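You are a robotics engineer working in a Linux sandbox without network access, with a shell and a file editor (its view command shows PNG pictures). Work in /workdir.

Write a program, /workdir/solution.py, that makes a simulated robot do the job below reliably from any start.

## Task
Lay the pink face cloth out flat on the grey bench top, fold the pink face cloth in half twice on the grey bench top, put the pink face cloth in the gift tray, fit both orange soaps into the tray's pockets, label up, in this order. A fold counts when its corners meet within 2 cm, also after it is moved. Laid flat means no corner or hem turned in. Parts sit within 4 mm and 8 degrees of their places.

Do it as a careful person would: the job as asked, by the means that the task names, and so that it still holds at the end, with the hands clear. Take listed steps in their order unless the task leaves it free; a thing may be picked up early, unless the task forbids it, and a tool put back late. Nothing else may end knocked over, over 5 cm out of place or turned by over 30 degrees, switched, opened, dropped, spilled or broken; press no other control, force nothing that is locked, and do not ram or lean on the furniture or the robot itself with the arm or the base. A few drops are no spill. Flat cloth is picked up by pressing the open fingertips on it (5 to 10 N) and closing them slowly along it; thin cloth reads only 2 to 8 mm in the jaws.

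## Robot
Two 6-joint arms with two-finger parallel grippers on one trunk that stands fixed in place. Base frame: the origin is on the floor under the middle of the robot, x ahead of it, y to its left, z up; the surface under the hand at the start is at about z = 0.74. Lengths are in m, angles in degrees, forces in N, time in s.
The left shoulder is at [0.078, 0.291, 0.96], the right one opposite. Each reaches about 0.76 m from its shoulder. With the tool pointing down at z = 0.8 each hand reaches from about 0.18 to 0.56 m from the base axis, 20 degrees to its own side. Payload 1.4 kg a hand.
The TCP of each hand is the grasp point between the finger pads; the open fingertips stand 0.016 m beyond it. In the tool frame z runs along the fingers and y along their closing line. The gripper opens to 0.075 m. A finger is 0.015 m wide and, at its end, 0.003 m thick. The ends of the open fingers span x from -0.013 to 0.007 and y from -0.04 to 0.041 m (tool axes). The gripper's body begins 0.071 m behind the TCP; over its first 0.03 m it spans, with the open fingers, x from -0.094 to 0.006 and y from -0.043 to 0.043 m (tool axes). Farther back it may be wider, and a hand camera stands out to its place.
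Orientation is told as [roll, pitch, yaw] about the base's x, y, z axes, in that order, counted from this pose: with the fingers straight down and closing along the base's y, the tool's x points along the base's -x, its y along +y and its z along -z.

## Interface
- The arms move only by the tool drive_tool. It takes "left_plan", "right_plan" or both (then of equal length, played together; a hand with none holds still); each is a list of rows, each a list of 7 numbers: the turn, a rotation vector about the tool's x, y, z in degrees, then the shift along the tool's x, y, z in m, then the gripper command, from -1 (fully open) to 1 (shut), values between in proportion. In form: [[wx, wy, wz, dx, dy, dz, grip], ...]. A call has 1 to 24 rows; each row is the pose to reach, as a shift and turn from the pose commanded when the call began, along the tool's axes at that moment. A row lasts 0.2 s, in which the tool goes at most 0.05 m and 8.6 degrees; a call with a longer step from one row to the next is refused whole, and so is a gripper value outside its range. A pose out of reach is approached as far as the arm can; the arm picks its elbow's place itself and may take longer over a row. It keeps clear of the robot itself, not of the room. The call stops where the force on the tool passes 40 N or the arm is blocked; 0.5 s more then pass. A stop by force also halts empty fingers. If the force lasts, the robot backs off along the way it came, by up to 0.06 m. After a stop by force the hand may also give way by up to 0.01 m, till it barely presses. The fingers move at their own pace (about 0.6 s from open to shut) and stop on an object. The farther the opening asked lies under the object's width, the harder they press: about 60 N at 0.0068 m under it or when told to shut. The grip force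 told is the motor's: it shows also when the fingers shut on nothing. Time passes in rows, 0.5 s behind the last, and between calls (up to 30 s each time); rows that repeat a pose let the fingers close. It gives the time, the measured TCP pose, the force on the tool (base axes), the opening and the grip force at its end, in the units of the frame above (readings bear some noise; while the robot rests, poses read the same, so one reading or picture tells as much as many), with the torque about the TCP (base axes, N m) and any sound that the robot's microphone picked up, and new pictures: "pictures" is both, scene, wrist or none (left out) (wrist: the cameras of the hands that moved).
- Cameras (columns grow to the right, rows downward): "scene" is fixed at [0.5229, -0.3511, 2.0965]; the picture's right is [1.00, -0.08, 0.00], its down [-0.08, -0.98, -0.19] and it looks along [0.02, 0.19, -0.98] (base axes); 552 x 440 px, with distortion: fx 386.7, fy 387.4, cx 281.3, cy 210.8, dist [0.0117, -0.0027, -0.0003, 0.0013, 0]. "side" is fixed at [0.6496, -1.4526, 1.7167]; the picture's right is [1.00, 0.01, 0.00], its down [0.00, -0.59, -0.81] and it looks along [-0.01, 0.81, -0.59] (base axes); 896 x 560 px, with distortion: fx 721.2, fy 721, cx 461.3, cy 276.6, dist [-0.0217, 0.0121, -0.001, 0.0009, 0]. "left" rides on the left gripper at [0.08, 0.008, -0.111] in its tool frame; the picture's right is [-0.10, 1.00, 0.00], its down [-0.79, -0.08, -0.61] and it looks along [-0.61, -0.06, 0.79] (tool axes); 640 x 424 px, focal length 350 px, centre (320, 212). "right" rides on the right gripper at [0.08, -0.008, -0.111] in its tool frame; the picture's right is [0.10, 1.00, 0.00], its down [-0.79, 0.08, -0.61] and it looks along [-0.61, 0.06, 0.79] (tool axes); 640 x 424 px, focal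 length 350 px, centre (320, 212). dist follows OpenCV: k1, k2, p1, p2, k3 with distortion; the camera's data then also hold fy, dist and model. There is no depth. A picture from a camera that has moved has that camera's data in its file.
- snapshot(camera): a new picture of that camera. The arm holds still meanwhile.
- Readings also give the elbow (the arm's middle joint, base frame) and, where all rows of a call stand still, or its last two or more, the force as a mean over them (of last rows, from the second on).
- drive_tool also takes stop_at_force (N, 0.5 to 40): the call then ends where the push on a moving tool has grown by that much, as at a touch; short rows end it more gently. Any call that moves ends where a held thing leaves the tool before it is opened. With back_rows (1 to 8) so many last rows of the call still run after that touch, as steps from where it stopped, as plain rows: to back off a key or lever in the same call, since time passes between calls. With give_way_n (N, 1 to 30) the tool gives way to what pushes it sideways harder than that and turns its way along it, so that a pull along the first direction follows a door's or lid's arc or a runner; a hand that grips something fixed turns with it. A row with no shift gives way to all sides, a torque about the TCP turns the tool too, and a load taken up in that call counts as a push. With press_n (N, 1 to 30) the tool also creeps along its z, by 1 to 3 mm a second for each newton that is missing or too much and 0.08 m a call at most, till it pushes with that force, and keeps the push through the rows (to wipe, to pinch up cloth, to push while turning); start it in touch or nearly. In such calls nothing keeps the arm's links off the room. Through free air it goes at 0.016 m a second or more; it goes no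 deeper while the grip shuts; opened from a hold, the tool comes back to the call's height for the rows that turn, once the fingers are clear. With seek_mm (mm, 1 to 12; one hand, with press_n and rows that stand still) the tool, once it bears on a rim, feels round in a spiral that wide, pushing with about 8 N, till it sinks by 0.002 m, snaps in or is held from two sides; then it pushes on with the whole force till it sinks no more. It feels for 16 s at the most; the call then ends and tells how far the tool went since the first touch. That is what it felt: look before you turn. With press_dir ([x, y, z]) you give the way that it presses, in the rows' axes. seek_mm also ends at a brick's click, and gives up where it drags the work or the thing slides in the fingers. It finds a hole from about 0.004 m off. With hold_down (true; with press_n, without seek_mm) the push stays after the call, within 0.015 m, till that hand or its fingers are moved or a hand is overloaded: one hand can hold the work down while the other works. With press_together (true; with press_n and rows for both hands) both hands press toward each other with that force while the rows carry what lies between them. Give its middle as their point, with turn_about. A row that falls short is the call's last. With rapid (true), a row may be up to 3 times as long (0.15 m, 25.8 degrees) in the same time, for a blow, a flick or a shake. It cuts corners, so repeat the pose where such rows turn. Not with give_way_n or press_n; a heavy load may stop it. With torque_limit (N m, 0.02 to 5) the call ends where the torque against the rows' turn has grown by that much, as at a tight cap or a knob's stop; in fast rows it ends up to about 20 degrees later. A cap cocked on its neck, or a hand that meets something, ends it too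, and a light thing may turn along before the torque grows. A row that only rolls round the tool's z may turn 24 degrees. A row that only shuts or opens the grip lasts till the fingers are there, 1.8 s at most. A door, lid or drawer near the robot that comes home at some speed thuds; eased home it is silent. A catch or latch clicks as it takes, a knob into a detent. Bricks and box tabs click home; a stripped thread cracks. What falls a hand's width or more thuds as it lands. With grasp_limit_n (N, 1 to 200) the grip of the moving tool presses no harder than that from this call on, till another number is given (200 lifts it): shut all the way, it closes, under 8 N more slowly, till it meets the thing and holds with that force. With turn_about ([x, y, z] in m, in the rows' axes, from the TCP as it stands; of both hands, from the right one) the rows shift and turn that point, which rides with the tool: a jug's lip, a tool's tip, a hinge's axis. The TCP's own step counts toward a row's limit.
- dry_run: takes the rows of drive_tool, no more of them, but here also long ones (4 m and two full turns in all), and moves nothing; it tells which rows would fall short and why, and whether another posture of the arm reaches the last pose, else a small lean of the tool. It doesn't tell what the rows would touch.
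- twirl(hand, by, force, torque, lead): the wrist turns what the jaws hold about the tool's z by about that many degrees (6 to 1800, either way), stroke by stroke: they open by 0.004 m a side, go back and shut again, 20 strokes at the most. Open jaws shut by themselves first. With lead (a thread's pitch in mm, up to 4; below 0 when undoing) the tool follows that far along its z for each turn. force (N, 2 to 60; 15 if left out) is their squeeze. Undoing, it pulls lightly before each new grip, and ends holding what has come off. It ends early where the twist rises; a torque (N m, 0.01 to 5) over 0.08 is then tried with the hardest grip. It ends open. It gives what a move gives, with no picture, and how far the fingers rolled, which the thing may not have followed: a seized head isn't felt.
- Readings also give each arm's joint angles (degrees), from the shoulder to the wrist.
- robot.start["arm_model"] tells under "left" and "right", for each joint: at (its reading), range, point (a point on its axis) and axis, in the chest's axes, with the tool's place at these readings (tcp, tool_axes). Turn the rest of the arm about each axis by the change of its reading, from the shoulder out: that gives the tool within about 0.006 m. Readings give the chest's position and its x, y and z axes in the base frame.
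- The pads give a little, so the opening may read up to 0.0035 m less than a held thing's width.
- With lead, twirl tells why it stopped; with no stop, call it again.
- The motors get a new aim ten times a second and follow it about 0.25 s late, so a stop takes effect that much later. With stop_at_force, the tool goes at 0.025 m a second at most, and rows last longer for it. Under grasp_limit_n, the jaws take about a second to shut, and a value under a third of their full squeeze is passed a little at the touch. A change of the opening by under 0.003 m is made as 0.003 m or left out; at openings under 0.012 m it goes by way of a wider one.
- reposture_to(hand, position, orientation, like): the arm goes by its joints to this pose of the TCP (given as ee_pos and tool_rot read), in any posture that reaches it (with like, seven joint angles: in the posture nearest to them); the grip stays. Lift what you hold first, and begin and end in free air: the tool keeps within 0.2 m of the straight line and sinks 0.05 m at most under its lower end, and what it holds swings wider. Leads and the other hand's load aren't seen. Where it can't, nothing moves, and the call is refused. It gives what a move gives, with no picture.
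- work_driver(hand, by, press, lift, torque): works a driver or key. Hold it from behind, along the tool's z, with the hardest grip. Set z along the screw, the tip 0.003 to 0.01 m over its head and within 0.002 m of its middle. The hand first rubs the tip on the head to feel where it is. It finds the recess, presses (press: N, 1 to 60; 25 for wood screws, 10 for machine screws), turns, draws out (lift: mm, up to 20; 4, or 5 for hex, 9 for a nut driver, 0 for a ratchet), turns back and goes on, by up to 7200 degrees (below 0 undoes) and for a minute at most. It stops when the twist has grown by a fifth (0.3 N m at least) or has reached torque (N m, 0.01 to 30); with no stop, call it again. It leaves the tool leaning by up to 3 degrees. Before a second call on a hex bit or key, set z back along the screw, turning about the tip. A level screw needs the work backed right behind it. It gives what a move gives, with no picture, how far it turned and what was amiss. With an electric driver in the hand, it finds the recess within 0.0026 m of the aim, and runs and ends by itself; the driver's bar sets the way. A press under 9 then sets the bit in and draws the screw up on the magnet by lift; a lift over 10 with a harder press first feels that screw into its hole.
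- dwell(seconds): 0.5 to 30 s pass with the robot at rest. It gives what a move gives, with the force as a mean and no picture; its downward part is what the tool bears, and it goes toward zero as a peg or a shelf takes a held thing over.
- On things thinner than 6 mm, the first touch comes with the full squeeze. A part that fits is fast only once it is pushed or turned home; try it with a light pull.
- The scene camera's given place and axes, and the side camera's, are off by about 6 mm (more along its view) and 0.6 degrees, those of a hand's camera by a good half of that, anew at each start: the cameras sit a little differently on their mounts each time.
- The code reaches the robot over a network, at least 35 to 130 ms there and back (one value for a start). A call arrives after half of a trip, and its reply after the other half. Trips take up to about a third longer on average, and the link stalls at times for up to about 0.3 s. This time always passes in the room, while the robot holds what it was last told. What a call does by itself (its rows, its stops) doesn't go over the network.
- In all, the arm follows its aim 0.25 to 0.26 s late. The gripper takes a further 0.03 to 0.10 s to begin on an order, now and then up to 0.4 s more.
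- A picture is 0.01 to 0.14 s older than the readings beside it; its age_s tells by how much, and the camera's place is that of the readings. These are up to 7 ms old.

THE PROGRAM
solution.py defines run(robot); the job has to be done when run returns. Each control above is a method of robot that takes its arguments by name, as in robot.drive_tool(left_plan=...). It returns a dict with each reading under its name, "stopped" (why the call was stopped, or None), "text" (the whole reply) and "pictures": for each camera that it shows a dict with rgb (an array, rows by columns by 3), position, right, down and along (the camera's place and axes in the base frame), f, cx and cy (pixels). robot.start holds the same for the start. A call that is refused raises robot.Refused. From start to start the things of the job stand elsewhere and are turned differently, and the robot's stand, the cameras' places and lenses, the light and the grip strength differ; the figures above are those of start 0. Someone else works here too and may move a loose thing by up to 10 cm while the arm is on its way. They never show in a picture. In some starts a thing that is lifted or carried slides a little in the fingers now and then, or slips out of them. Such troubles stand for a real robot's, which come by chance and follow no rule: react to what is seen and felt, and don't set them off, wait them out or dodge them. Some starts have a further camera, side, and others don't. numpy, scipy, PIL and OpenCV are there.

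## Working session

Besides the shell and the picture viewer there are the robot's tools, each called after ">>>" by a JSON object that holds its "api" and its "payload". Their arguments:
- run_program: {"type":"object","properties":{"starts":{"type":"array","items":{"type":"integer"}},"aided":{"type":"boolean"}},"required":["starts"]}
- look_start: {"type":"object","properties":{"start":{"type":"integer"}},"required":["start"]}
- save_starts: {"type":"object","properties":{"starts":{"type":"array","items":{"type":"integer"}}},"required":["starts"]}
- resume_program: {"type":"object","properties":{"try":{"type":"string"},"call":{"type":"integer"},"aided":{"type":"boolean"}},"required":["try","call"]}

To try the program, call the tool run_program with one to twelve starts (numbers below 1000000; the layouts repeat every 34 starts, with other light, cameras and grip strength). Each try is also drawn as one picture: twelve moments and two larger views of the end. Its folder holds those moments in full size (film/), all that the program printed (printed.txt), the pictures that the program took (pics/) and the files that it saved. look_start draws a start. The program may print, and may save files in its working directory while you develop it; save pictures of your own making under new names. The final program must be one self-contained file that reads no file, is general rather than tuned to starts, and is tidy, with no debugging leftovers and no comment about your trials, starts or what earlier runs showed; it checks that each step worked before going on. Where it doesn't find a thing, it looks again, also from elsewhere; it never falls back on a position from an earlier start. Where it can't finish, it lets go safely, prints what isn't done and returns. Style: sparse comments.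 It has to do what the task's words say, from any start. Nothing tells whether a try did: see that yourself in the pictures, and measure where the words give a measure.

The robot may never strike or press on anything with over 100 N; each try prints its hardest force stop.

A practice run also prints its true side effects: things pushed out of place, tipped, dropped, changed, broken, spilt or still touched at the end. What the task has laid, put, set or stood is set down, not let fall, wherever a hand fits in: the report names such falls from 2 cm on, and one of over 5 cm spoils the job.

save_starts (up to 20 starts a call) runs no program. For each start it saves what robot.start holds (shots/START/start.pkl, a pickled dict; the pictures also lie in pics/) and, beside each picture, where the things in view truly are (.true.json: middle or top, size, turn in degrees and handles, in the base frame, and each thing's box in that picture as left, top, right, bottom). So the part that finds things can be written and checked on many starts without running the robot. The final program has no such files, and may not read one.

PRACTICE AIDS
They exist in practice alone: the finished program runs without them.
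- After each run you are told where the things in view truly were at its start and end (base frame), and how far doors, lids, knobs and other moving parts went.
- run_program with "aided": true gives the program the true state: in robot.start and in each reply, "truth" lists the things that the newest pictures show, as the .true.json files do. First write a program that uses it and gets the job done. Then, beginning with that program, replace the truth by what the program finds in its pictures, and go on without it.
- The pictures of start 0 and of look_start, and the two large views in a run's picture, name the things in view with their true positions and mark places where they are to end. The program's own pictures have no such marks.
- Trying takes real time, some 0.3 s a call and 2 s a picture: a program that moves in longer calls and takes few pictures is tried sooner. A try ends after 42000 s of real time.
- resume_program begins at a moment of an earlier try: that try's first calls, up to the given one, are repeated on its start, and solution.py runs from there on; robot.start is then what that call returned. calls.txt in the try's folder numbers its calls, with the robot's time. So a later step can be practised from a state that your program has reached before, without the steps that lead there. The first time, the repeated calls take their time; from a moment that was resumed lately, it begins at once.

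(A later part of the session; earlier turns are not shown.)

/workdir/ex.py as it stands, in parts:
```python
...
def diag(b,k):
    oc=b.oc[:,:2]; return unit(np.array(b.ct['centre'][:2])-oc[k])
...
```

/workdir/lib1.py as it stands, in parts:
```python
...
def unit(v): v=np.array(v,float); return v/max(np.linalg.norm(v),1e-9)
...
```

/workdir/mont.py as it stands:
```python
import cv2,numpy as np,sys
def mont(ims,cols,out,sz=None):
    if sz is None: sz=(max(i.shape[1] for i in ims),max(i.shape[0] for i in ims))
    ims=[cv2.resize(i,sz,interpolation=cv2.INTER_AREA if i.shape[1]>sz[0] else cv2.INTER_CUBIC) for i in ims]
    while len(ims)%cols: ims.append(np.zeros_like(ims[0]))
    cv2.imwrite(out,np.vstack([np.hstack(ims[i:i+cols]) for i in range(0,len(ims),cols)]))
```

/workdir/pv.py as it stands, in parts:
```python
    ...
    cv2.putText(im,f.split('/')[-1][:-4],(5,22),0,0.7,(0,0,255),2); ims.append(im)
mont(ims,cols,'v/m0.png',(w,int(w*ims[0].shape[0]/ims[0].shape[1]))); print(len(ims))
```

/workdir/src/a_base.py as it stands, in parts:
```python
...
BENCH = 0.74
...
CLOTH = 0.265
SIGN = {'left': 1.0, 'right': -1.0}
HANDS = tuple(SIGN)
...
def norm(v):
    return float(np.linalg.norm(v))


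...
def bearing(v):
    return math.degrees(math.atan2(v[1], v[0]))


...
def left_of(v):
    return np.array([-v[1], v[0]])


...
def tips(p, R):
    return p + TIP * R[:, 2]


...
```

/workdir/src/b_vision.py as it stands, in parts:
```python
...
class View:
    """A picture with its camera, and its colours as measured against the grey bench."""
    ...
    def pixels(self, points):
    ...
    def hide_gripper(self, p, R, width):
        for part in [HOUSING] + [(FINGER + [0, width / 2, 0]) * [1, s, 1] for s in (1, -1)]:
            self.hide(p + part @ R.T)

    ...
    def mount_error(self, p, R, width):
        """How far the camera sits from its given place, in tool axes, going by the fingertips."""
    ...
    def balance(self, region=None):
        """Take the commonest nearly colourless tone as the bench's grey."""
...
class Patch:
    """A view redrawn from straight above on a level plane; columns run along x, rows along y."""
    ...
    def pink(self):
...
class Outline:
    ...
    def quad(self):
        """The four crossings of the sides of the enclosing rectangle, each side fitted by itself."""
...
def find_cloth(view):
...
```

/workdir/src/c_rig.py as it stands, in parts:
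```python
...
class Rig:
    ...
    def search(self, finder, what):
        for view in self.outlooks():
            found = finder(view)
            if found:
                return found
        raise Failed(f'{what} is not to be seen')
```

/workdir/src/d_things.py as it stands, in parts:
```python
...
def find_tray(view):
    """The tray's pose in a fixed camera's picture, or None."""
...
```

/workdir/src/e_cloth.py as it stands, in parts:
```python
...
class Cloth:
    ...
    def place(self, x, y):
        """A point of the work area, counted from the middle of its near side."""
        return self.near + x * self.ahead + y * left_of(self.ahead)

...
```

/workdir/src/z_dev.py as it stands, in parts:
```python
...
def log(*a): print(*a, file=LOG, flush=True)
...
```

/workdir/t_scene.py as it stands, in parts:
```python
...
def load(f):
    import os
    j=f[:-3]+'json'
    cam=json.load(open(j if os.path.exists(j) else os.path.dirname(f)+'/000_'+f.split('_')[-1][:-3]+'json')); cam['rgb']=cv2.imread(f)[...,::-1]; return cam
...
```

```bash
cd /workdir; cat > ld.py <<'E'
import re,glob,sys,json,numpy as np,cv2
G={}
exec(''.join(open(f'/workdir/src/{n}.py').read() for n in ('a_base','b_vision','c_rig','d_things','e_cloth')),G); G['log']=lambda *a:None
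globals().update({k:v for k,v in G.items() if not k.startswith('__')})
np.set_printoptions(precision=2,suppress=True,linewidth=200)
def pic(f):
    c=json.load(open(f[:-4]+'.json')); c['rgb']=cv2.imread(f)[...,::-1]; return c
def scene(f):
    view=View(pic(f)); ahead=[[0.3,-0.3,BENCH],[0.75,-0.3,BENCH],[0.75,0.35,BENCH],[0.3,0.35,BENCH]]
    view.balance(cv2.fillConvexPoly(np.zeros_like(view.seen),view.pixels(ahead).astype(np.int32),1)>0); return view
nums=lambda s:[np.array(eval(x),float) for x in re.findall(r'\[[^\[\]]*\]',s)]
def dirs(rs): return sorted(sum([glob.glob(f'/workdir/runs/{r}_start*') for r in rs],[]))
def looks(d):
    L=open(d+'/log.txt').read().split('\n'); ks=[i for i,l in enumerate(L) if l.startswith('LOOK')]
    return L,list(zip(ks,sorted(glob.glob(d+'/pics/*_scene.png'))[1:]))
E
cat > r9.py <<'E'
from ld import *
R=[]
for d in dirs(sys.argv[1:]):
    L,lk=looks(d)
    for i,f in lk:
        if L[i+1].startswith('ST fold1') and 'B-A' in L[i+1]:
            o=find_cloth(scene(f)); q=o.quad(); q=np.roll(q,-int(np.argmin((q+np.roll(q,-1,0))[:,0])),0); s=nums(L[i+1])
            u=unit(q[2]+q[3]-q[0]-q[1])
            wl,wr=(q[3]-q[0])@u*1000,(q[2]-q[1])@u*1000; gl,gr=s[1][0],s[0][0]
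            if abs(gl)>40: continue
            R.append([gl,gr,wl,wr,2*wl-abs(gl),2*wr-abs(gr)]); print(d[-12:],np.array(R[-1]).round(),s[2],re.search(r'top (\d+)',L[i+1]).group(1),o.area/CLOTH**2)
R=np.array(R); print(R.mean(0),R.std(0),np.corrcoef(R[:,4],R[:,5])[0,1])
E
python3 r9.py 044 045
```

```text
/044_start10 [  2.   3. 133. 133. 264. 264.] [ 3. 12. 16.  3.] 23 0.514352573308175
/044_start19 [ -2.  -4. 135. 134. 267. 265.] [ 3. 10.  9.  3.] 16 0.5172118559198919
s/044_start2 [ 11.  11. 128. 134. 245. 257.] [ 3. 11. 10.  6.] 24 0.5040434206423446
/044_start29 [  5.  11. 127. 137. 250. 262.] [ 3. 13. 12.  3.] 28 0.5164049792006938
/044_start36 [ 17.   7. 139. 134. 261. 262.] [ 3. 13.  9.  5.] 24 0.5340514974345346
/044_start38 [  8.  12. 131. 134. 254. 257.] [ 3.  3. 17.  3.] 28 0.5163886797242623
s/044_start4 [  3.   1. 132. 132. 260. 264.] [ 3.  8. 17.  3.] 26 0.50221204706457
/044_start44 [ -1.  -4. 129. 137. 257. 270.] [ 3. 13. 10.  3.] 25 0.5126467316770822
s/044_start5 [  8.  16. 133. 140. 259. 264.] [ 3.  4. 17.  3.] 25 0.5282556517677939
/044_start53 [ -1.  -3. 133. 131. 265. 260.] [ 3. 16. 15.  5.] 25 0.5118995583600241
/044_start63 [ 10.  13. 134. 136. 258. 259.] [ 3. 12. 16.  3.] 26 0.5251773888050859
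/045_start68 [  5.   9. 129. 133. 253. 258.] [ 3. 12. 16.  3.] 27 0.5036278952713449
/045_start69 [  3.  -3. 128. 131. 252. 258.] [ 3. 15. 17.  3.] 26 0.4975277139033415
/045_start71 [  0.   8. 132. 132. 263. 257.] [ 3. 12. 19.  3.] 23 0.4966623685526343
/045_start75 [ 13.  -2. 132. 131. 252. 261.] [ 3. 13. 16.  3.] 22 0.5118587763899656
/045_start77 [ -3.  -7. 127. 136. 251. 265.] [ 3. 13.  9.  3.] 23 0.5100323740026129
/045_start80 [-16.   4. 132. 132. 248. 260.] [ 3. 15.  9.  3.] 24 0.512128674059978
/045_start82 [ 13.   0. 135. 129. 256. 259.] [ 3. 15. 16.  3.] 25 0.5085324551619027
/045_start83 [ -9.   6. 137. 131. 265. 255.] [ 3. 15. 16.  3.] 24 0.5263539855667178
/045_start84 [ -4.   9. 130. 133. 255. 256.] [ 3. 17. 18.  3.] 23 0.4996577182997601
/045_start92 [ -9. -12. 134. 136. 259. 259.] [ 3. 18.  9.  5.] 18 0.5155429450252548
/045_start94 [  8.  19. 133. 135. 258. 252.] [ 3. 10.  8.  4.] 24 0.5161387245762695
/045_start99 [ 22.  13. 141. 137. 260. 260.] [ 3.  9. 10.  4.] 21 0.5397571498475024
[  3.61   4.65 132.33 133.89 257.14 260.09] [8.71 7.88 3.5  2.48 5.65 3.84] 0.10044728304267081
```

```bash
cd /workdir; cat >> ld.py <<'E'
def fold_pics(d,tag='FOLD1',hand='left'):
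    """for each fold: log segment, and the wrist pictures between the scene pictures round it"""
    L,lk=looks(d); out=[]
    for (i,f),(j,g) in zip(lk,lk[1:]):
        if any(s.startswith(tag) for s in L[i:j]):
            a,b=[int(x.split('/')[-1][:3]) for x in (f,g)]
            out.append((L[i:j+2],[p for p in sorted(glob.glob(d+f'/pics/*_{hand}.png')) if a<int(p.split('/')[-1][:3])<b],f,g))
    return out
E
cat > lv.py <<'E'
from ld import *
from mont import mont
ims=[]
for a in sys.argv[2:]:
    d='runs/'+a.replace('_','_start')
    for h in HANDS:
        seg,ps,_,_=fold_pics(d,'FOLD1',h)[0]
        for p in ps[-2:]:
            im=cv2.imread(p)[::-1,::-1].copy(); cv2.putText(im,a[4:]+h[0]+p.split('/')[-1][:3],(3,24),0,0.8,(0,0,255),2); ims.append(im)
mont(ims,int(sys.argv[1]),'v/m0.png',(400,265))
E
python3 lv.py 4 045_82 045_80 045_94 045_92 045_99
```

```text
(no output)
```

View /workdir/v/m0.png

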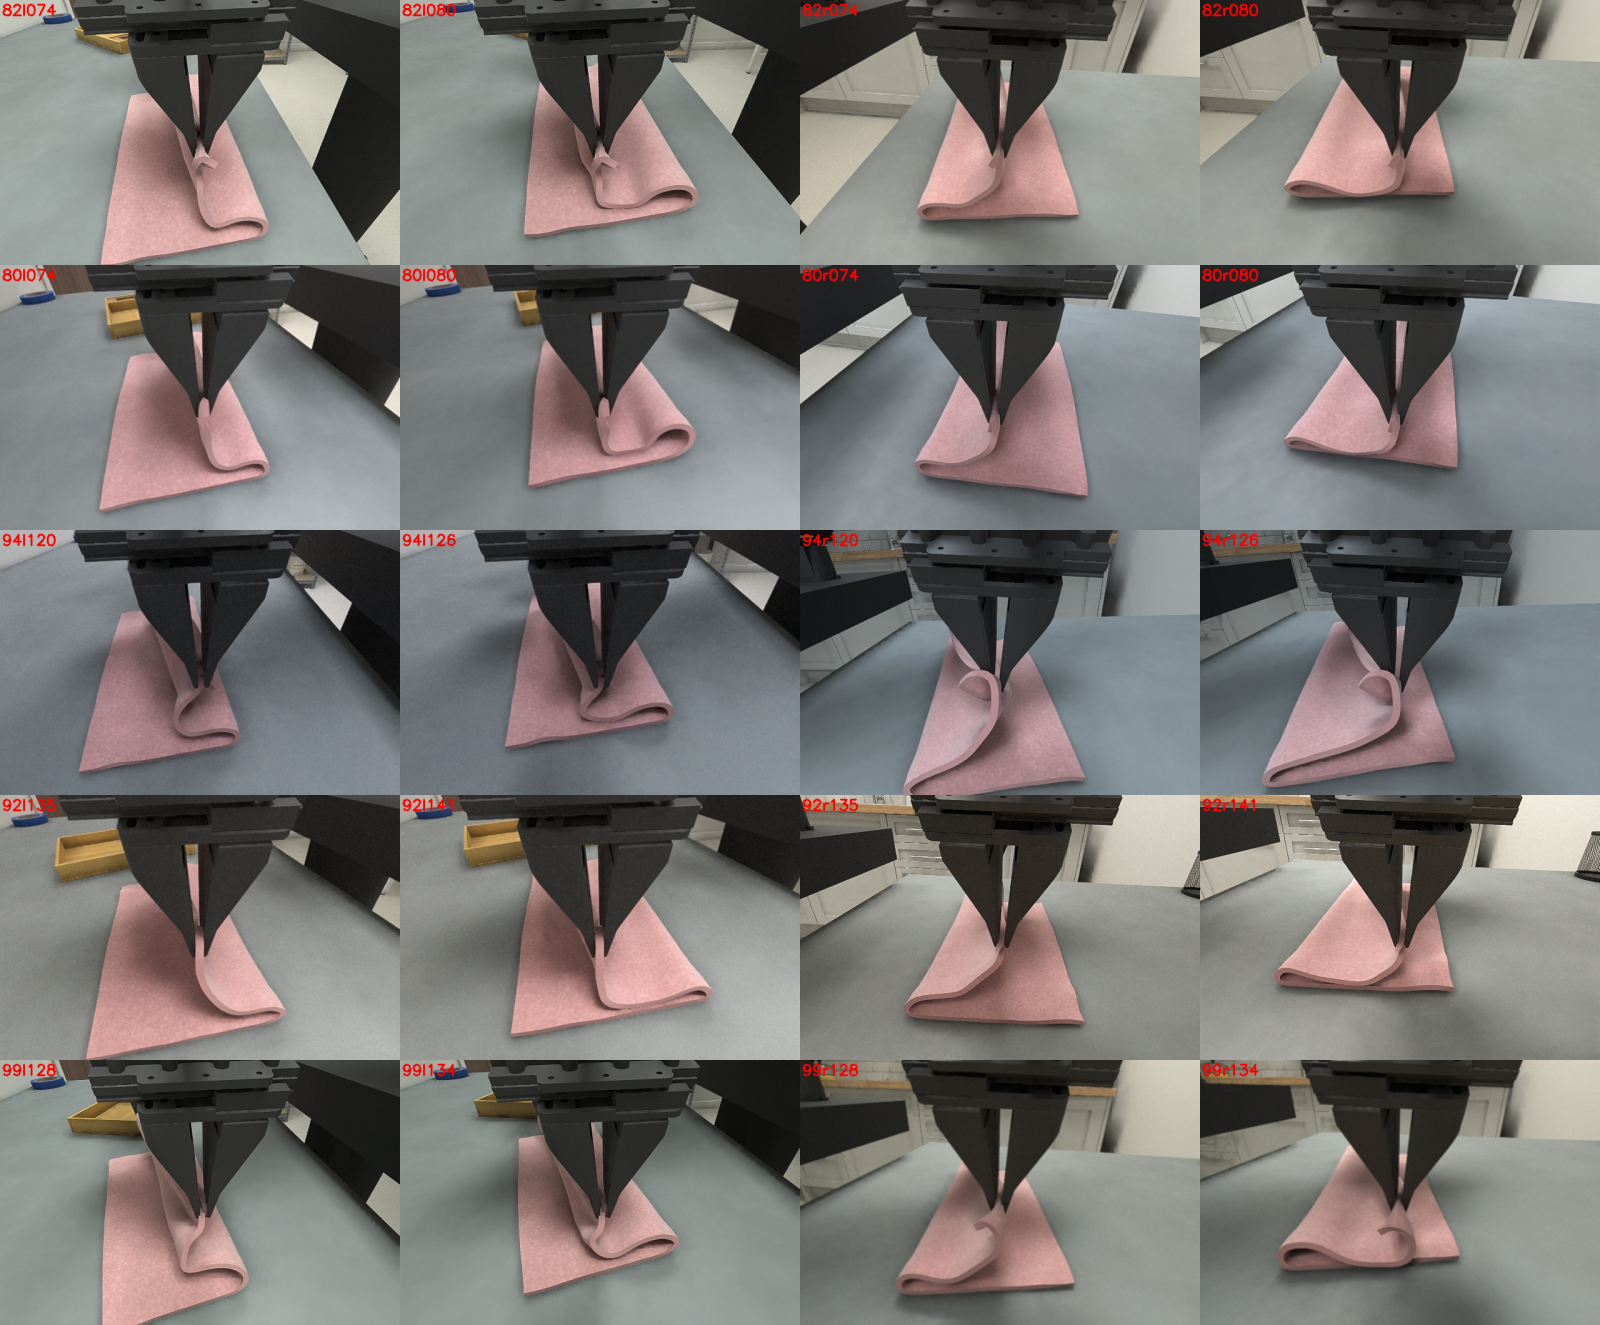

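```bash
cd /workdir; cat >> ld.py <<'E'
def hand_pose(c,hand):
    g=SIGN[hand]; A=np.array([[-0.10*g,1,0],[-.79,-.08*g,-.61],[-.61,-.06*g,.79]]); u,_,vt=np.linalg.svd(A); A=u@vt
    R=View(c).axes.T@A
    return np.array(c['position'])-R@[0.08,0.008*g,-0.111],R
def wrist(f,hand,width,mount=np.zeros(3)):
    c=pic(f); p,R=hand_pose(c,hand); v=View(c); v.at=v.at+R@mount; v.hide_gripper(p,R,width); v.balance(); return v,p,R
def mount_of(fs,hand,width):
    ms=[]
    for f in fs:
        c=pic(f); m=View(c).mount_error(*hand_pose(c,hand),width)
        if m is not None: ms.append(m)
    return np.median(ms,0) if ms else np.zeros(3)
E
cat > r10.py <<'E'
from ld import *
def extent(view,tip,u,out,z,ways=(1,-1)):
    """edges of the pink along u, in lanes counted inward from the side edge"""
    patch=Patch(view,tip[:2]-0.17,tip[:2]+0.17,0.0007,BENCH+z); m=patch.pink()
    m=cv2.morphologyEx(m,cv2.MORPH_CLOSE,np.ones((5,5),np.uint8))
    c=max(cv2.findContours(m,cv2.RETR_EXTERNAL,cv2.CHAIN_APPROX_NONE)[0],key=cv2.contourArea)[:,0]
    P=(patch.place(c)-tip[:2])@np.array([u,out]).T
    res=[]
    for s in ways:
        near=P[abs(P[:,1]-0.015)<0.05]; ext=(s*near[:,0]).max(); end=near[s*near[:,0]>ext-0.02]; side=end[:,1].max()
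        lane=end[(end[:,1]<side-0.008)&(end[:,1]>side-0.03)]
        res.append((np.median(lane[:,0]) if len(lane) else np.nan,side))
    return res
R=[]
for d in dirs(sys.argv[1:]):
    for h in HANDS:
        seg,ps,f0,f1=fold_pics(d,'FOLD1',h)[0]
        if 'B-A' not in seg[-1]: continue
        s=nums(seg[-1]); g,o=s[1 if h=='left' else 0]
        if abs(g)>40: continue
        oc0=np.array(eval(seg[0].split('oc=')[1]))[:,:2]; k=np.argsort(oc0[:,0]); u=unit(oc0[k[2:]].mean(0)-oc0[k[:2]].mean(0)); out=SIGN[h]*left_of(u)
        lev=float([x for x in seg if x.strip().startswith('gauge '+h[0])][-1].split('level=')[1])/1000-0.0015
        mount=mount_of(ps[:3],h,0.048); row=[h=='left',g,o]
        for p in ps[-3:]:
            v,pp,RR=wrist(p,h,0.004,mount); tip=tips(pp,RR)
            far,fs=extent(v,tip,u,out,lev+0.005,(1,))[0]; cr,cs=extent(v,tip,u,out,lev+0.011,(-1,))[0]
            row+=[far*1000,cr*1000,(far-cr)*1000]
        q=find_cloth(scene(f1)).quad(); q=np.roll(q,-int(np.argmin((q+np.roll(q,-1,0))[:,0])),0)
        w=((q[3]-q[0]) if h=='left' else (q[2]-q[1]))@u*1000; row+=[w-max(g,0)]
        R.append(row); print(d[-12:],h[0],np.array(row[1:]).round())
R=np.array(R,float); np.save('v/r10.npy',R)
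for h in (1,0):
    X=R[R[:,0]==h]; print('mean',np.nanmean(X,0)); print('std',np.nanstd(X,0))
    for k in (8,11,12): y=X[:,1]+2*X[:,k]; print(k,np.nanmean(y),np.nanstd(y),np.polyfit(X[:,k],X[:,1],1),np.corrcoef(X[:,k],X[:,1])[0,1])
E
python3 r10.py 044 045
```

```text
/044_start10 l [  2. -10. 122. -40. 162.  73. -59. 132.  49. -75. 124. 131.]
/044_start10 r [  3.  -6. 123. -43. 166.  67. -71. 138.  38. -90. 128. 130.]
/044_start19 l [ -2.  -8. 120. -52. 172.  80. -52. 132.  52. -82. 134. 135.]
/044_start19 r [ -4.  -6. 141. -33. 175.  71. -73. 144.  39. -90. 129. 134.]
s/044_start2 l [ 11. -13. 141. -27. 168.  74. -47. 121.  48. -65. 113. 117.]
s/044_start2 r [ 11. -12. 127. -36. 163.  68. -69. 138.  38. -90. 128. 123.]
/044_start29 l [  5.  -9. 110. -48. 158.  79. -46. 125.  53. -70. 123. 122.]
/044_start29 r [ 11. -11. 129. -33. 162.  66. -67. 133.  37. -88. 125. 126.]
/044_start36 l [ 17. -11. 146. -27. 173.  71. -46. 117.  47. -69. 116. 122.]
/044_start36 r [  7. -11. 132. -38. 169.  65. -69. 134.  36. -83. 119. 126.]
/044_start38 l [  8.  -8. 124. -36. 160.  77. -49. 127.  48. -75. 123. 123.]
/044_start38 r [ 12.  -7. 113. -42. 155.  67. -69. 136.  40. -84. 124. 122.]
s/044_start4 l [  3.  -8. 124. -34. 158.  79. -51. 130.  50. -76. 126. 128.]
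s/044_start4 r [  1.  -7. 111. -43. 153.  68. -66. 135.  41. -91. 132. 131.]
/044_start44 l [ -1.  -9. 140. -33. 174.  78. -54. 131.  54. -75. 129. 129.]
/044_start44 r [ -4. -11. 124. -45. 170.  69. -76. 145.  39. -95. 134. 136.]
s/044_start5 l [  8.   0. 109. -47. 156.  78. -51. 129.  48. -75. 122. 125.]
s/044_start5 r [ 16.   0. 117. -37. 154.  67. -66. 133.  38. -82. 120. 123.]
/044_start53 l [ -1.  -7. 129. -46. 175.  83. -55. 138.  53. -87. 139. 132.]
/044_start53 r [ -3.  -7. 136. -34. 170.  71. -73. 143.  39. -92. 132. 130.]
/044_start63 l [ 10.  -6. 101. -56. 157.  78. -47. 126.  54. -71. 125. 124.]
/044_start63 r [ 13.  -4. 137. -33. 171.  63. -67. 131.  37. -82. 118. 123.]
/045_start68 l [  5. -10. 122. -43. 165.  82. -46. 128.  56. -69. 125. 124.]
/045_start68 r [  9.  -9. 132. -30. 163.  71. -62. 132.  43. -83. 126. 124.]
/045_start69 l [  3. -11. 133. -39. 172.  80. -52. 132.  57. -73. 131. 124.]
/045_start69 r [ -3. -12. 128. -40. 168.  72. -68. 140.  44. -88. 132. 130.]
/045_start71 l [  0.  -3. 143. -33. 176.  82. -52. 134.  58. -68. 126. 131.]
/045_start71 r [  8.  -2. 151. -27. 178.  72. -66. 138.  41. -86. 127. 125.]
/045_start75 l [ 13. -16. 137. -29. 166.  83. -52. 134.  56. -65. 120. 119.]
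/045_start75 r [ -2. -15. 144. -28. 172.  74. -64. 137.  45. -85. 130. 131.]
/045_start77 l [ -3.  -9. 142. -26. 168.  76. -53. 129.  52. -66. 118. 127.]
/045_start77 r [ -7. -16. 121. -45. 165.  71. -72. 143.  44. -90. 134. 136.]
/045_start80 l [-16.  -6. 133. -39. 171.  85. -52. 137.  57. -73. 129. 132.]
/045_start80 r [  4.  -5. 136. -33. 169.  79. -66. 145.  50. -86. 136. 128.]
/045_start82 l [ 13. -13. 126. -36. 162.  79. -48. 127.  55. -67. 122. 122.]
/045_start82 r [  0. -15. 142. -29. 171.  71. -66. 136.  44. -85. 129. 129.]
/045_start83 l [ -9. -10. 109. -49. 158.  81. -44. 125.  59. -71. 131. 136.]
/045_start83 r [  6.  -5. 144. -33. 178.  73. -70. 143.  47. -86. 133. 123.]
/045_start84 l [ -4.  -1. 138. -35. 173.  90. -40. 130.  60. -71. 131. 129.]
/045_start84 r [  9.   2. 157. -21. 178.  70. -65. 135.  42. -82. 124. 122.]
/045_start92 l [ -9. -11. 133. -39. 172.  83. -60. 144.  58. -72. 131. 134.]
/045_start92 r [-12.  -7. 142. -39. 181.  70. -75. 145.  40. -93. 133. 135.]
/045_start94 l [  8.  -7. 145. -23. 168.  98. -30. 128.  70. -54. 124. 125.]
/045_start94 r [ 19.   7. 143. -23. 166.  68. -56. 123.  41. -75. 116. 114.]
/045_start99 l [ 22.  -7. 135. -22. 157.  86. -32. 117.  62. -56. 118. 119.]
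/045_start99 r [ 13.  -8. 159. -29. 188.  66. -70. 136.  46. -78. 124. 124.]
mean [  1.     3.61  -8.39 128.88 -37.27 166.16  80.64 -48.53 129.16  54.55 -70.64 125.19 126.51]
std [ 0.    8.71  3.62 12.41  9.14  6.59  5.56  7.04  6.06  5.34  6.9   6.04  5.22]
8 261.9382787119592 8.76966868459572 [ -0.99 131.88] -0.6910593027347367
11 253.9811200116062 9.077850891935833 [ -0.96 123.21] -0.6629037900314454
12 256.63319334189003 5.396723453963229 [ -1.43 184.47] -0.8561055989626799
mean [  0.     4.65  -7.26 134.28 -34.63 168.91  69.45 -68.11 137.55  41.2  -86.19 127.39 127.21]
std [ 0.    7.88  5.44 12.67  6.59  8.36  3.32  4.35  5.37  3.44  4.73  5.37  5.5 ]
8 279.7611942609474 6.765684058190135 [ -1.14 161.63] -0.7776772918095058
11 259.4373122857859 6.477801285572659 [ -1.17 154.24] -0.8004129247293169
12 259.06875373413544 4.715441858459962 [ -1.33 173.72] -0.927954278039078
```

```bash
cd /workdir; cat > mc.py <<'E'
import numpy as np,itertools
rg=np.random.default_rng(0); N=40000
def sim(so=4,sm=7,sd=6,sa=5.3,sc=4.3,ssa=6,ssc=5,si=3,o0=-10,creep=21,mu=0,m0=0):
    n=lambda s:rg.normal(0,s,N)
    o=o0+n(so); m=m0+n(sm); d=-1.6*(o-o0)+n(sd); gl,gr=m+d/2,m-d/2
    B=np.c_[o+n(2),-gr]; CD=np.c_[-(creep+n(3))-(o+n(2)),-gl+n(3)]
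    D=np.c_[B[:,0]-o0+mu+n(sa),-np.maximum(gr,0)+np.maximum(gl,0)+n(sc)]; C=D+CD
    A=np.c_[n(ssa),n(ssc)]; P=[A]+[X+np.c_[n(si),n(si)] for X in (B,C,D)]
    dist=lambda i,j:np.linalg.norm(P[i]-P[j],axis=1)
    al=np.max([dist(i,j) for i,j in itertools.combinations(range(4),2)],0); ad=np.max([dist(i,(i+1)%4) for i in range(4)],0)
    M=np.mean(P,0); me=np.max([np.linalg.norm(p-M,axis=1) for p in P],0)
    return f'all {np.mean(al<20):.2f} adj {np.mean(ad<20):.2f} mean {np.mean(me<20):.2f} median {np.median(al):.1f}'
print('now',sim())
print('no stow',sim(ssa=0,ssc=0,si=0))
print('fold1',sim(so=2.5,sm=3.5,sd=5))
print('stow',sim(ssa=3.5,ssc=3.5,si=2.5))
print('fold1+stow',sim(so=2.5,sm=3.5,sd=5,ssa=3.5,ssc=3.5,si=2.5))
print('all',sim(so=2.5,sm=3.5,sd=5,ssa=3.5,ssc=3.5,si=2.5,sa=3.5,sc=3.5))
print('nocreep',sim(o0=0,creep=0))
print('nocreep+fold1',sim(o0=0,creep=0,so=2.5,sm=3.5,sd=5))
print('nocreep all',sim(o0=0,creep=0,so=2.5,sm=3.5,sd=5,ssa=3.5,ssc=3.5,si=2.5,sa=3.5,sc=3.5))
print('halfcreep all',sim(o0=-5,creep=10,so=2.5,sm=3.5,sd=5,ssa=3.5,ssc=3.5,si=2.5,sa=3.5,sc=3.5))
for m0 in(-6,-3,3,6): print(m0,sim(m0=m0))
E
python3 mc.py
```

```text
now all 0.41 adj 0.55 mean 0.96 median 21.4
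no stow all 0.61 adj 0.78 mean 0.99 median 18.7
fold1 all 0.54 adj 0.70 mean 0.99 median 19.5
stow all 0.48 adj 0.64 mean 0.98 median 20.2
fold1+stow all 0.64 adj 0.82 mean 1.00 median 18.3
all all 0.72 adj 0.84 mean 1.00 median 17.4
nocreep all 0.67 adj 0.74 mean 0.99 median 17.2
nocreep+fold1 all 0.82 adj 0.87 mean 1.00 median 14.9
nocreep all all 0.95 adj 0.97 mean 1.00 median 12.2
halfcreep all all 0.92 adj 0.95 mean 1.00 median 13.6
-6 all 0.34 adj 0.48 mean 0.94 median 22.5
-3 all 0.39 adj 0.53 mean 0.96 median 21.6
3 all 0.40 adj 0.54 mean 0.96 median 21.5
6 all 0.35 adj 0.49 mean 0.95 median 22.3
```

```bash
cd /workdir; for n in 71 99 77; do echo == $n; sed -n '/^STOW/,/^BED/p' runs/045_start$n/log.txt | grep "tray\|plans\|BED" | cut -c1-160; python3 - <<E
from ld import *
d='runs/045_start$n'
for f in sorted(glob.glob(d+'/pics/*_scene.png')):
    t=find_tray(scene(f)); print(f[-13:-10], None if t is None else (t[0][:2].round(3).tolist(), round(bearing(t[1][:,0]))),end='; ')
print()
E
done; grep -h "NOTE tray" runs/04*/log.txt
```

```text
== 71
  plans [(19, 14, 180), (32, 28, 270)]
  tray [44.623  0.741 -5.125] {'rough': 0.79, 'tray': [0.54, 0.61, 0.64, 0.66, 0.54, 0.62, 0.64, 0.61, 0.66, 0.66]}
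  tray None {'rough': 0.17, 'tray': [0.05]}
BED along -25.0 117.0 across -92.0 45.0 area 0.24 overhang 0.019 tray [ 0.473 -0.223]
000 ([0.472, -0.224], -136); 003 ([0.472, -0.223], -136); 022 ([0.472, -0.223], -136); 042 ([0.472, -0.223], -136); 062 ([0.472, -0.224], -136); 086 ([0.472, -0.223], -136); 129 ([0.472, -0.223], -136); 173 ([0.472, -0.223], -136); 208 ([0.473, -0.223], -136); 231 ([0.472, -0.224], -136); 250 ([0.472, -0.224], -136); 269 ([0.472, -0.224], -136); 287 ([0.472, -0.224], -136); 305 ([0.472, -0.224], -136); 323 ([0.472, -0.224], -136); 341 ([0.472, -0.224], -136); 359 ([0.472, -0.224], -136); 
== 99
  plans [(23, 20, 180), (50, 44, 270)]
  tray [ 89.867  59.521 -27.807] {'rough': 0.8, 'tray': [0.3, 0.53, 0.71, 0.52, 0.71, 0.47, 0.71, 0.52, 0.71, 0.65]}
  tray None {'rough': 0.11, 'tray': [0.02]}
BED along 6.0 149.0 across -161.0 -17.0 area 0.247 overhang 0.064 tray [ 0.457 -0.134]
000 ([0.457, -0.134], -107); 003 ([0.457, -0.134], -107); 024 ([0.457, -0.134], -107); 043 ([0.457, -0.134], -107); 071 ([0.457, -0.134], -107); 097 ([0.457, -0.134], -107); 149 ([0.457, -0.134], -107); 189 ([0.457, -0.134], -107); 225 ([0.457, -0.134], -107); 243 ([0.457, -0.134], -107); 260 ([0.457, -0.133], -107); 282 ([0.457, -0.133], -107); 305 ([0.457, -0.133], -107); 321 ([0.457, -0.133], -107); 342 ([0.457, -0.133], -107); 
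== 77
  plans [(80, 18, 0), (24, 18, 180), (41, 38, 270)]
  tray [ 3.175  6.322 -8.851] {'rough': 1.45, 'tray': [0.94]}
  tray None {'rough': 0.15, 'tray': [0.2]}
BED along -55.0 90.0 across -104.0 44.0 area 0.277 overhang 0.007 tray [ 0.544 -0.074]
000 ([0.544, -0.074], -146); 003 ([0.544, -0.074], -146); 023 ([0.544, -0.074], -146); 042 ([0.544, -0.074], -146); 070 ([0.544, -0.074], -146); 115 ([0.544, -0.074], -146); 156 ([0.544, -0.074], -146); 193 ([0.544, -0.074], -146); 223 ([0.544, -0.074], -146); 352 ([0.544, -0.073], -146); 
```

```bash
cd /workdir; python3 - <<'E'
from ld import *
from mont import mont
ims=[]
for n in (68,69,71,77,83,99):
    d=f'runs/045_start{n}'
    seg,ps,f0,f1=fold_pics(d,'STOW','right')[0]
    for p in (ps[-3],ps[-2],ps[-1]):
        im=cv2.imread(p)[::-1,::-1].copy(); cv2.putText(im,str(n)+' '+p.split('/')[-1][:3],(3,24),0,0.8,(0,0,255),2); ims.append(im)
    v=scene(f1); t=find_tray(v); c=v.pixels(t[0]); im=cv2.resize(cv2.getRectSubPix(cv2.imread(f1),(150,100),(float(c[0]),float(c[1]))),(640,424),interpolation=cv2.INTER_CUBIC); ims.append(im)
mont(ims,4,'v/m0.png',(380,252))
E
```

```text
(no output)
```

View /workdir/v/m0.png

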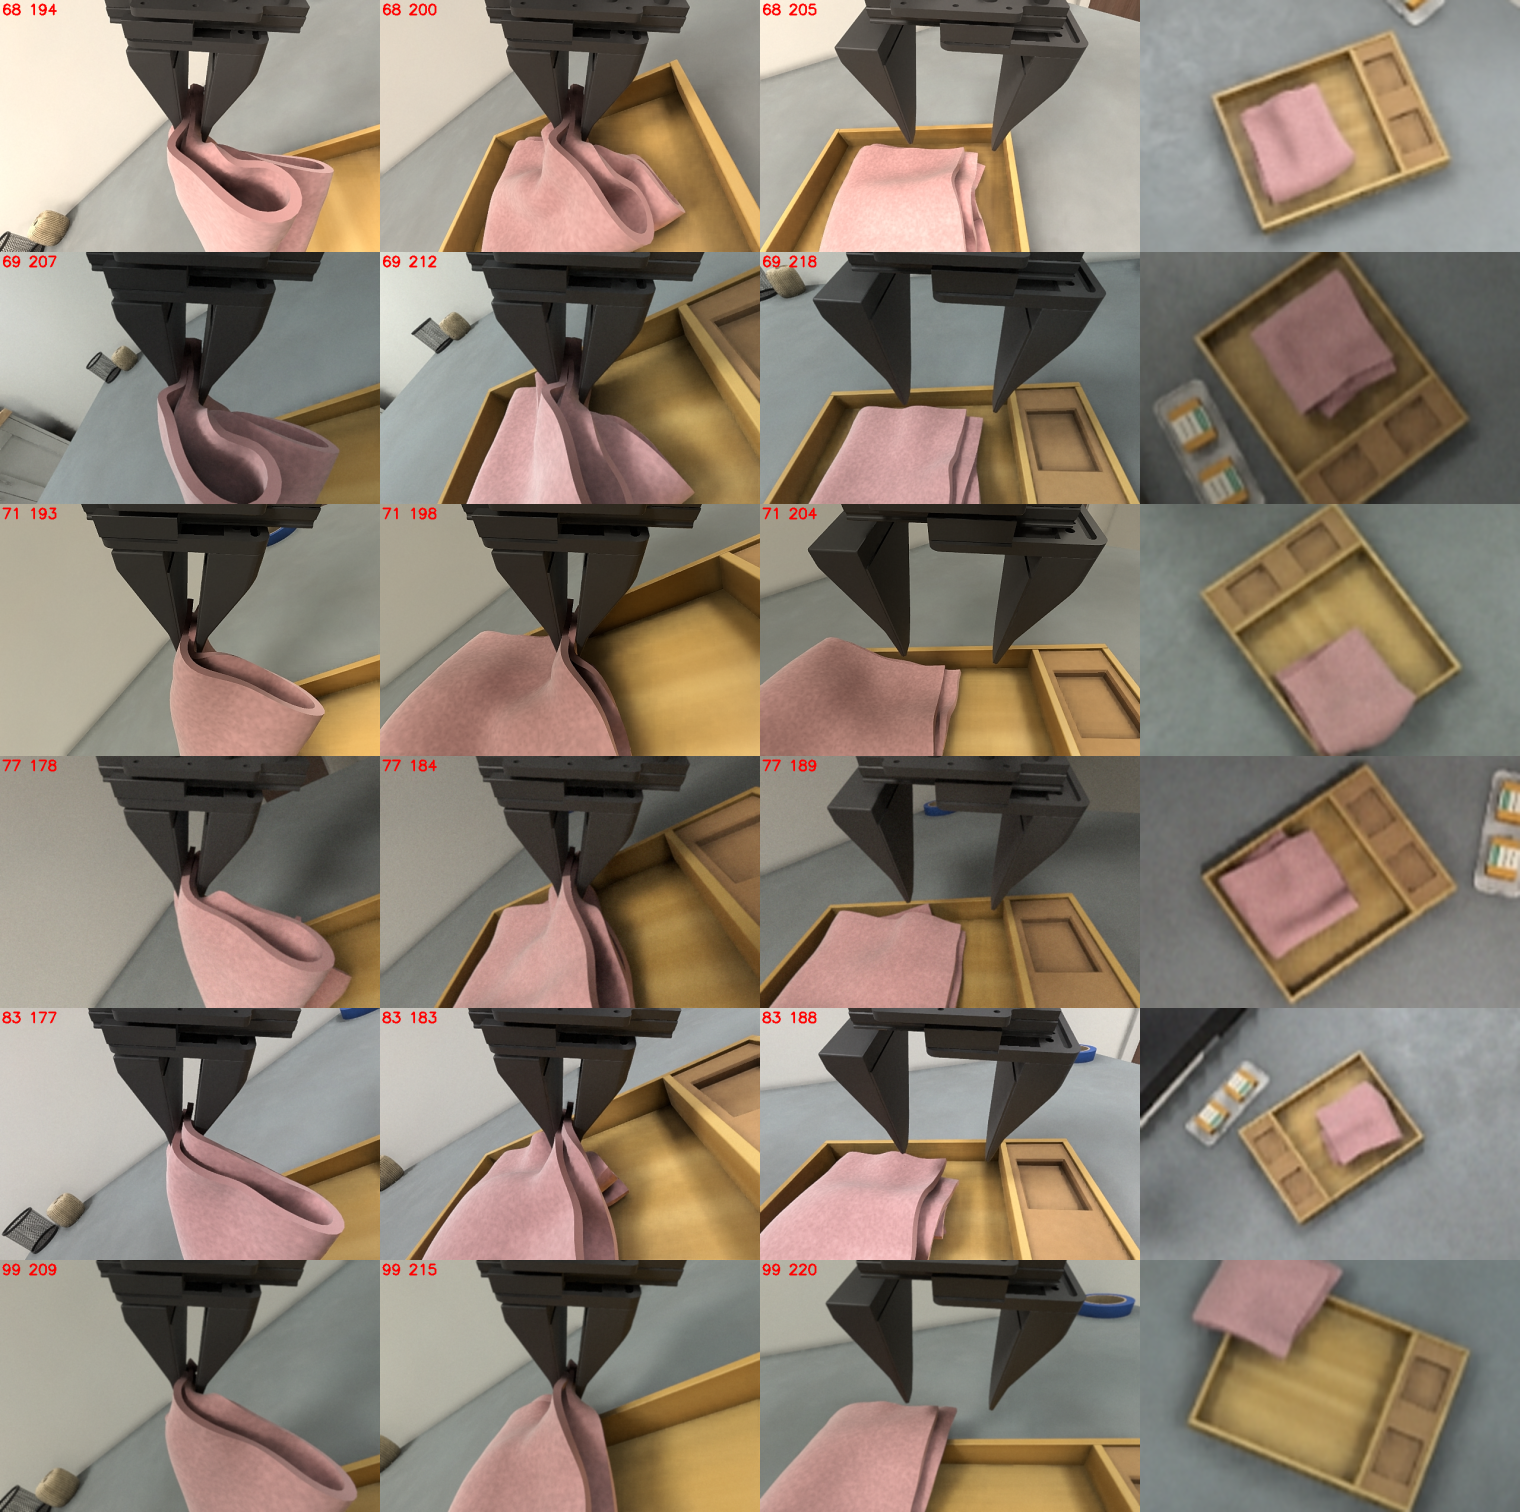

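```bash
cd /workdir; grep -h "^  tray .*rough" runs/04[45]*/log.txt | grep -v None | sed "s/{'rough': //; s/'tray': //" | cut -c1-90; python3 - <<'E'
import numpy as np
np.set_printoptions(precision=2,suppress=True,linewidth=200)
R=np.load('v/r10.npy')
def reg(X,y):
    A=np.c_[X,np.ones(len(y))]; b=np.linalg.lstsq(A,y,rcond=None)[0]; H=np.diag(A@np.linalg.pinv(A)); r=(y-A@b)/(1-H); return b,r.std().round(2)
for name,cols in (('stop1',[3,4]),('stop2',[6,7]),('stop3',[9,10]),('l2',[8]),('l3',[11]),('l2 l3',[8,11]),('l3,o',[11,2]),('l2,l3,o',[8,11,2]),('final',[12])):
    print(name)
    for h in (1,0):
        X=R[R[:,0]==h]; print('  ',h,*reg(X[:,cols],X[:,1]))
L,Q=R[R[:,0]==1],R[R[:,0]==0]
m=(L+Q)/2; d=L-Q
for name,cols in (('stop1',[3,4]),('l2',[8]),('l3',[11]),('l2 l3',[8,11]),('final',[12])):
    print('mean',name,*reg(m[:,cols],m[:,1]),'diff',*reg(d[:,cols],d[:,1]),'diff+o',*reg(np.c_[d[:,cols],m[:,2]],d[:,1]))
print(d[:,1].std(),m[:,1].std(),reg(m[:,2:3],d[:,1]))
print('o from dl',reg(d[:,[8,11]],m[:,2]),m[:,2].std())
E
```

```text
  tray [12.808 -4.565  0.232] 1.46, [1.0]}
  tray [10.231 -0.68  -3.569] 1.48, [0.86]}
  tray [ 415.3 -315.9 774.3] [ 1.3  0.8 -87.7] 0.42, [0.4, 0.99, 0.99, 0.99, 0.99, 0.49, 0
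  tray [ 414.3 -322.5 774.2] [ 1.9 -0.1 -87.6] 0.38, [0.65, 0.94, 0.94, 0.94, 0.94, 0.59, 
  tray [44.623  0.741 -5.125] 0.79, [0.54, 0.61, 0.64, 0.66, 0.54, 0.62, 0.64, 0.61, 0.66,
  tray [ 0.305 -9.667 -2.584] 1.45, [0.99]}
  tray [ 3.175  6.322 -8.851] 1.45, [0.94]}
  tray [524.2 -81.1 767.6] [ -0.8  -1.2 -147.2] 0.56, [0.46, 0.95, 0.95, 0.95, 0.95, 0.95,
  tray [529.2 -79. 767.4] [ -0.6  -1.6 -147.7] 0.34, [0.62, 0.86, 0.86, 0.78, 0.86, 0.57, 
  tray [528.9 -75.3 768.4] [ -0.7  -1.5 -147.3] 0.32, [0.83, 0.88, 0.88, 0.88, 0.88, 0.88,
  tray [529.2 -79.2 767.6] [ -0.5  -1.6 -147.6] 0.34, [0.6, 0.84, 0.84, 0.81, 1.0, 0.55, 1
  tray [16.224 -0.731 -4.944] 1.44, [0.86]}
  tray [ 1.892 -2.508 -3.321] 1.47, [1.0]}
  tray [ 6.923  9.735 -4.066] 0.76, [0.75, 0.61, 0.61, 0.65, 0.61, 0.99, 0.6, 0.73, 0.65, 
  tray [ 460.1 -148.3 768.7] [  0.2  -0.7 -111.5] 0.48, [0.65, 0.99, 0.99, 0.99, 0.99, 0.9
  tray [ 14.53  -15.382  -1.518] 1.47, [0.99]}
  tray [ 0.216  3.462 -3.18 ] 1.47, [1.0]}
  tray [ 482.3 -132.7 768.2] [  0.8  -1.4 -162.4] 0.51, [0.66, 0.92, 0.92, 0.92, 0.92, 0.9
  tray [ -2.917 -17.39  -13.926] 0.69, [0.51, 0.97, 0.97, 0.97, 0.97, 0.97, 0.97, 0.97, 0.
  tray [ 435.4 -349.9 769.6] [-3.1 -0.9 80.6] 0.47, [0.37, 0.98, 0.98, 0.98, 0.98, 0.98, 0
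  tray [ 89.867  59.521 -27.807] 0.8, [0.3, 0.53, 0.71, 0.52, 0.71, 0.47, 0.71, 0.52, 0.71
stop1
   1 [ -0.67   1.12 131.1 ] 7.96
   0 [ -0.49   1.28 114.41] 7.17
stop2
   1 [ -0.98   1.   131.28] 7.1
   0 [ -1.11   1.16 160.58] 5.95
stop3
   1 [ -0.9    0.97 121.41] 7.63
   0 [ -0.72   1.38 153.63] 4.94
l2
   1 [ -0.99 131.88] 6.86
   0 [ -1.14 161.63] 5.39
l3
   1 [ -0.96 123.21] 7.32
   0 [ -1.17 154.24] 5.2
l2 l3
   1 [ -0.64  -0.52 151.41] 7.14
   0 [ -0.5   -0.74 167.94] 5.16
l3,o
   1 [ -0.94  -0.09 120.36] 7.5
   0 [ -1.04   0.27 138.55] 5.2
l2,l3,o
   1 [ -0.68  -0.44  -0.27 145.  ] 7.54
   0 [ -0.53  -0.57   0.29 151.99] 5.29
final
   1 [ -1.43 184.47] 5.0
   0 [ -1.33 173.72] 3.29
mean stop1 [ -0.7    1.43 148.29] 5.86 diff [-0.21  0.59 -0.62] 8.58 diff+o [ -0.15   0.31  -1.32 -11.34] 7.41
mean l2 [ -1.31 178.23] 3.1 diff [-0.34 -3.86] 9.36 diff+o [  0.15  -1.57 -12.04] 6.95
mean l3 [ -1.3  168.45] 3.89 diff [-0.52 -2.19] 8.72 diff+o [  0.38  -1.89 -15.04] 6.52
mean l2 l3 [ -0.93  -0.46 185.36] 3.15 diff [-0.06 -0.49 -2.66] 9.32 diff+o [  0.06   0.35  -1.91 -14.65] 7.08
mean final [ -1.47 191.04] 3.18 diff [-1.18 -1.87] 5.19 diff+o [-1.04 -0.26 -3.77] 5.21
8.73014896466146 7.065250836041242 (array([ -1.48, -12.63]), np.float64(6.49))
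o from dl (array([ 0.07,  0.44, -6.29]), np.float64(3.33)) 4.239074693056037
```

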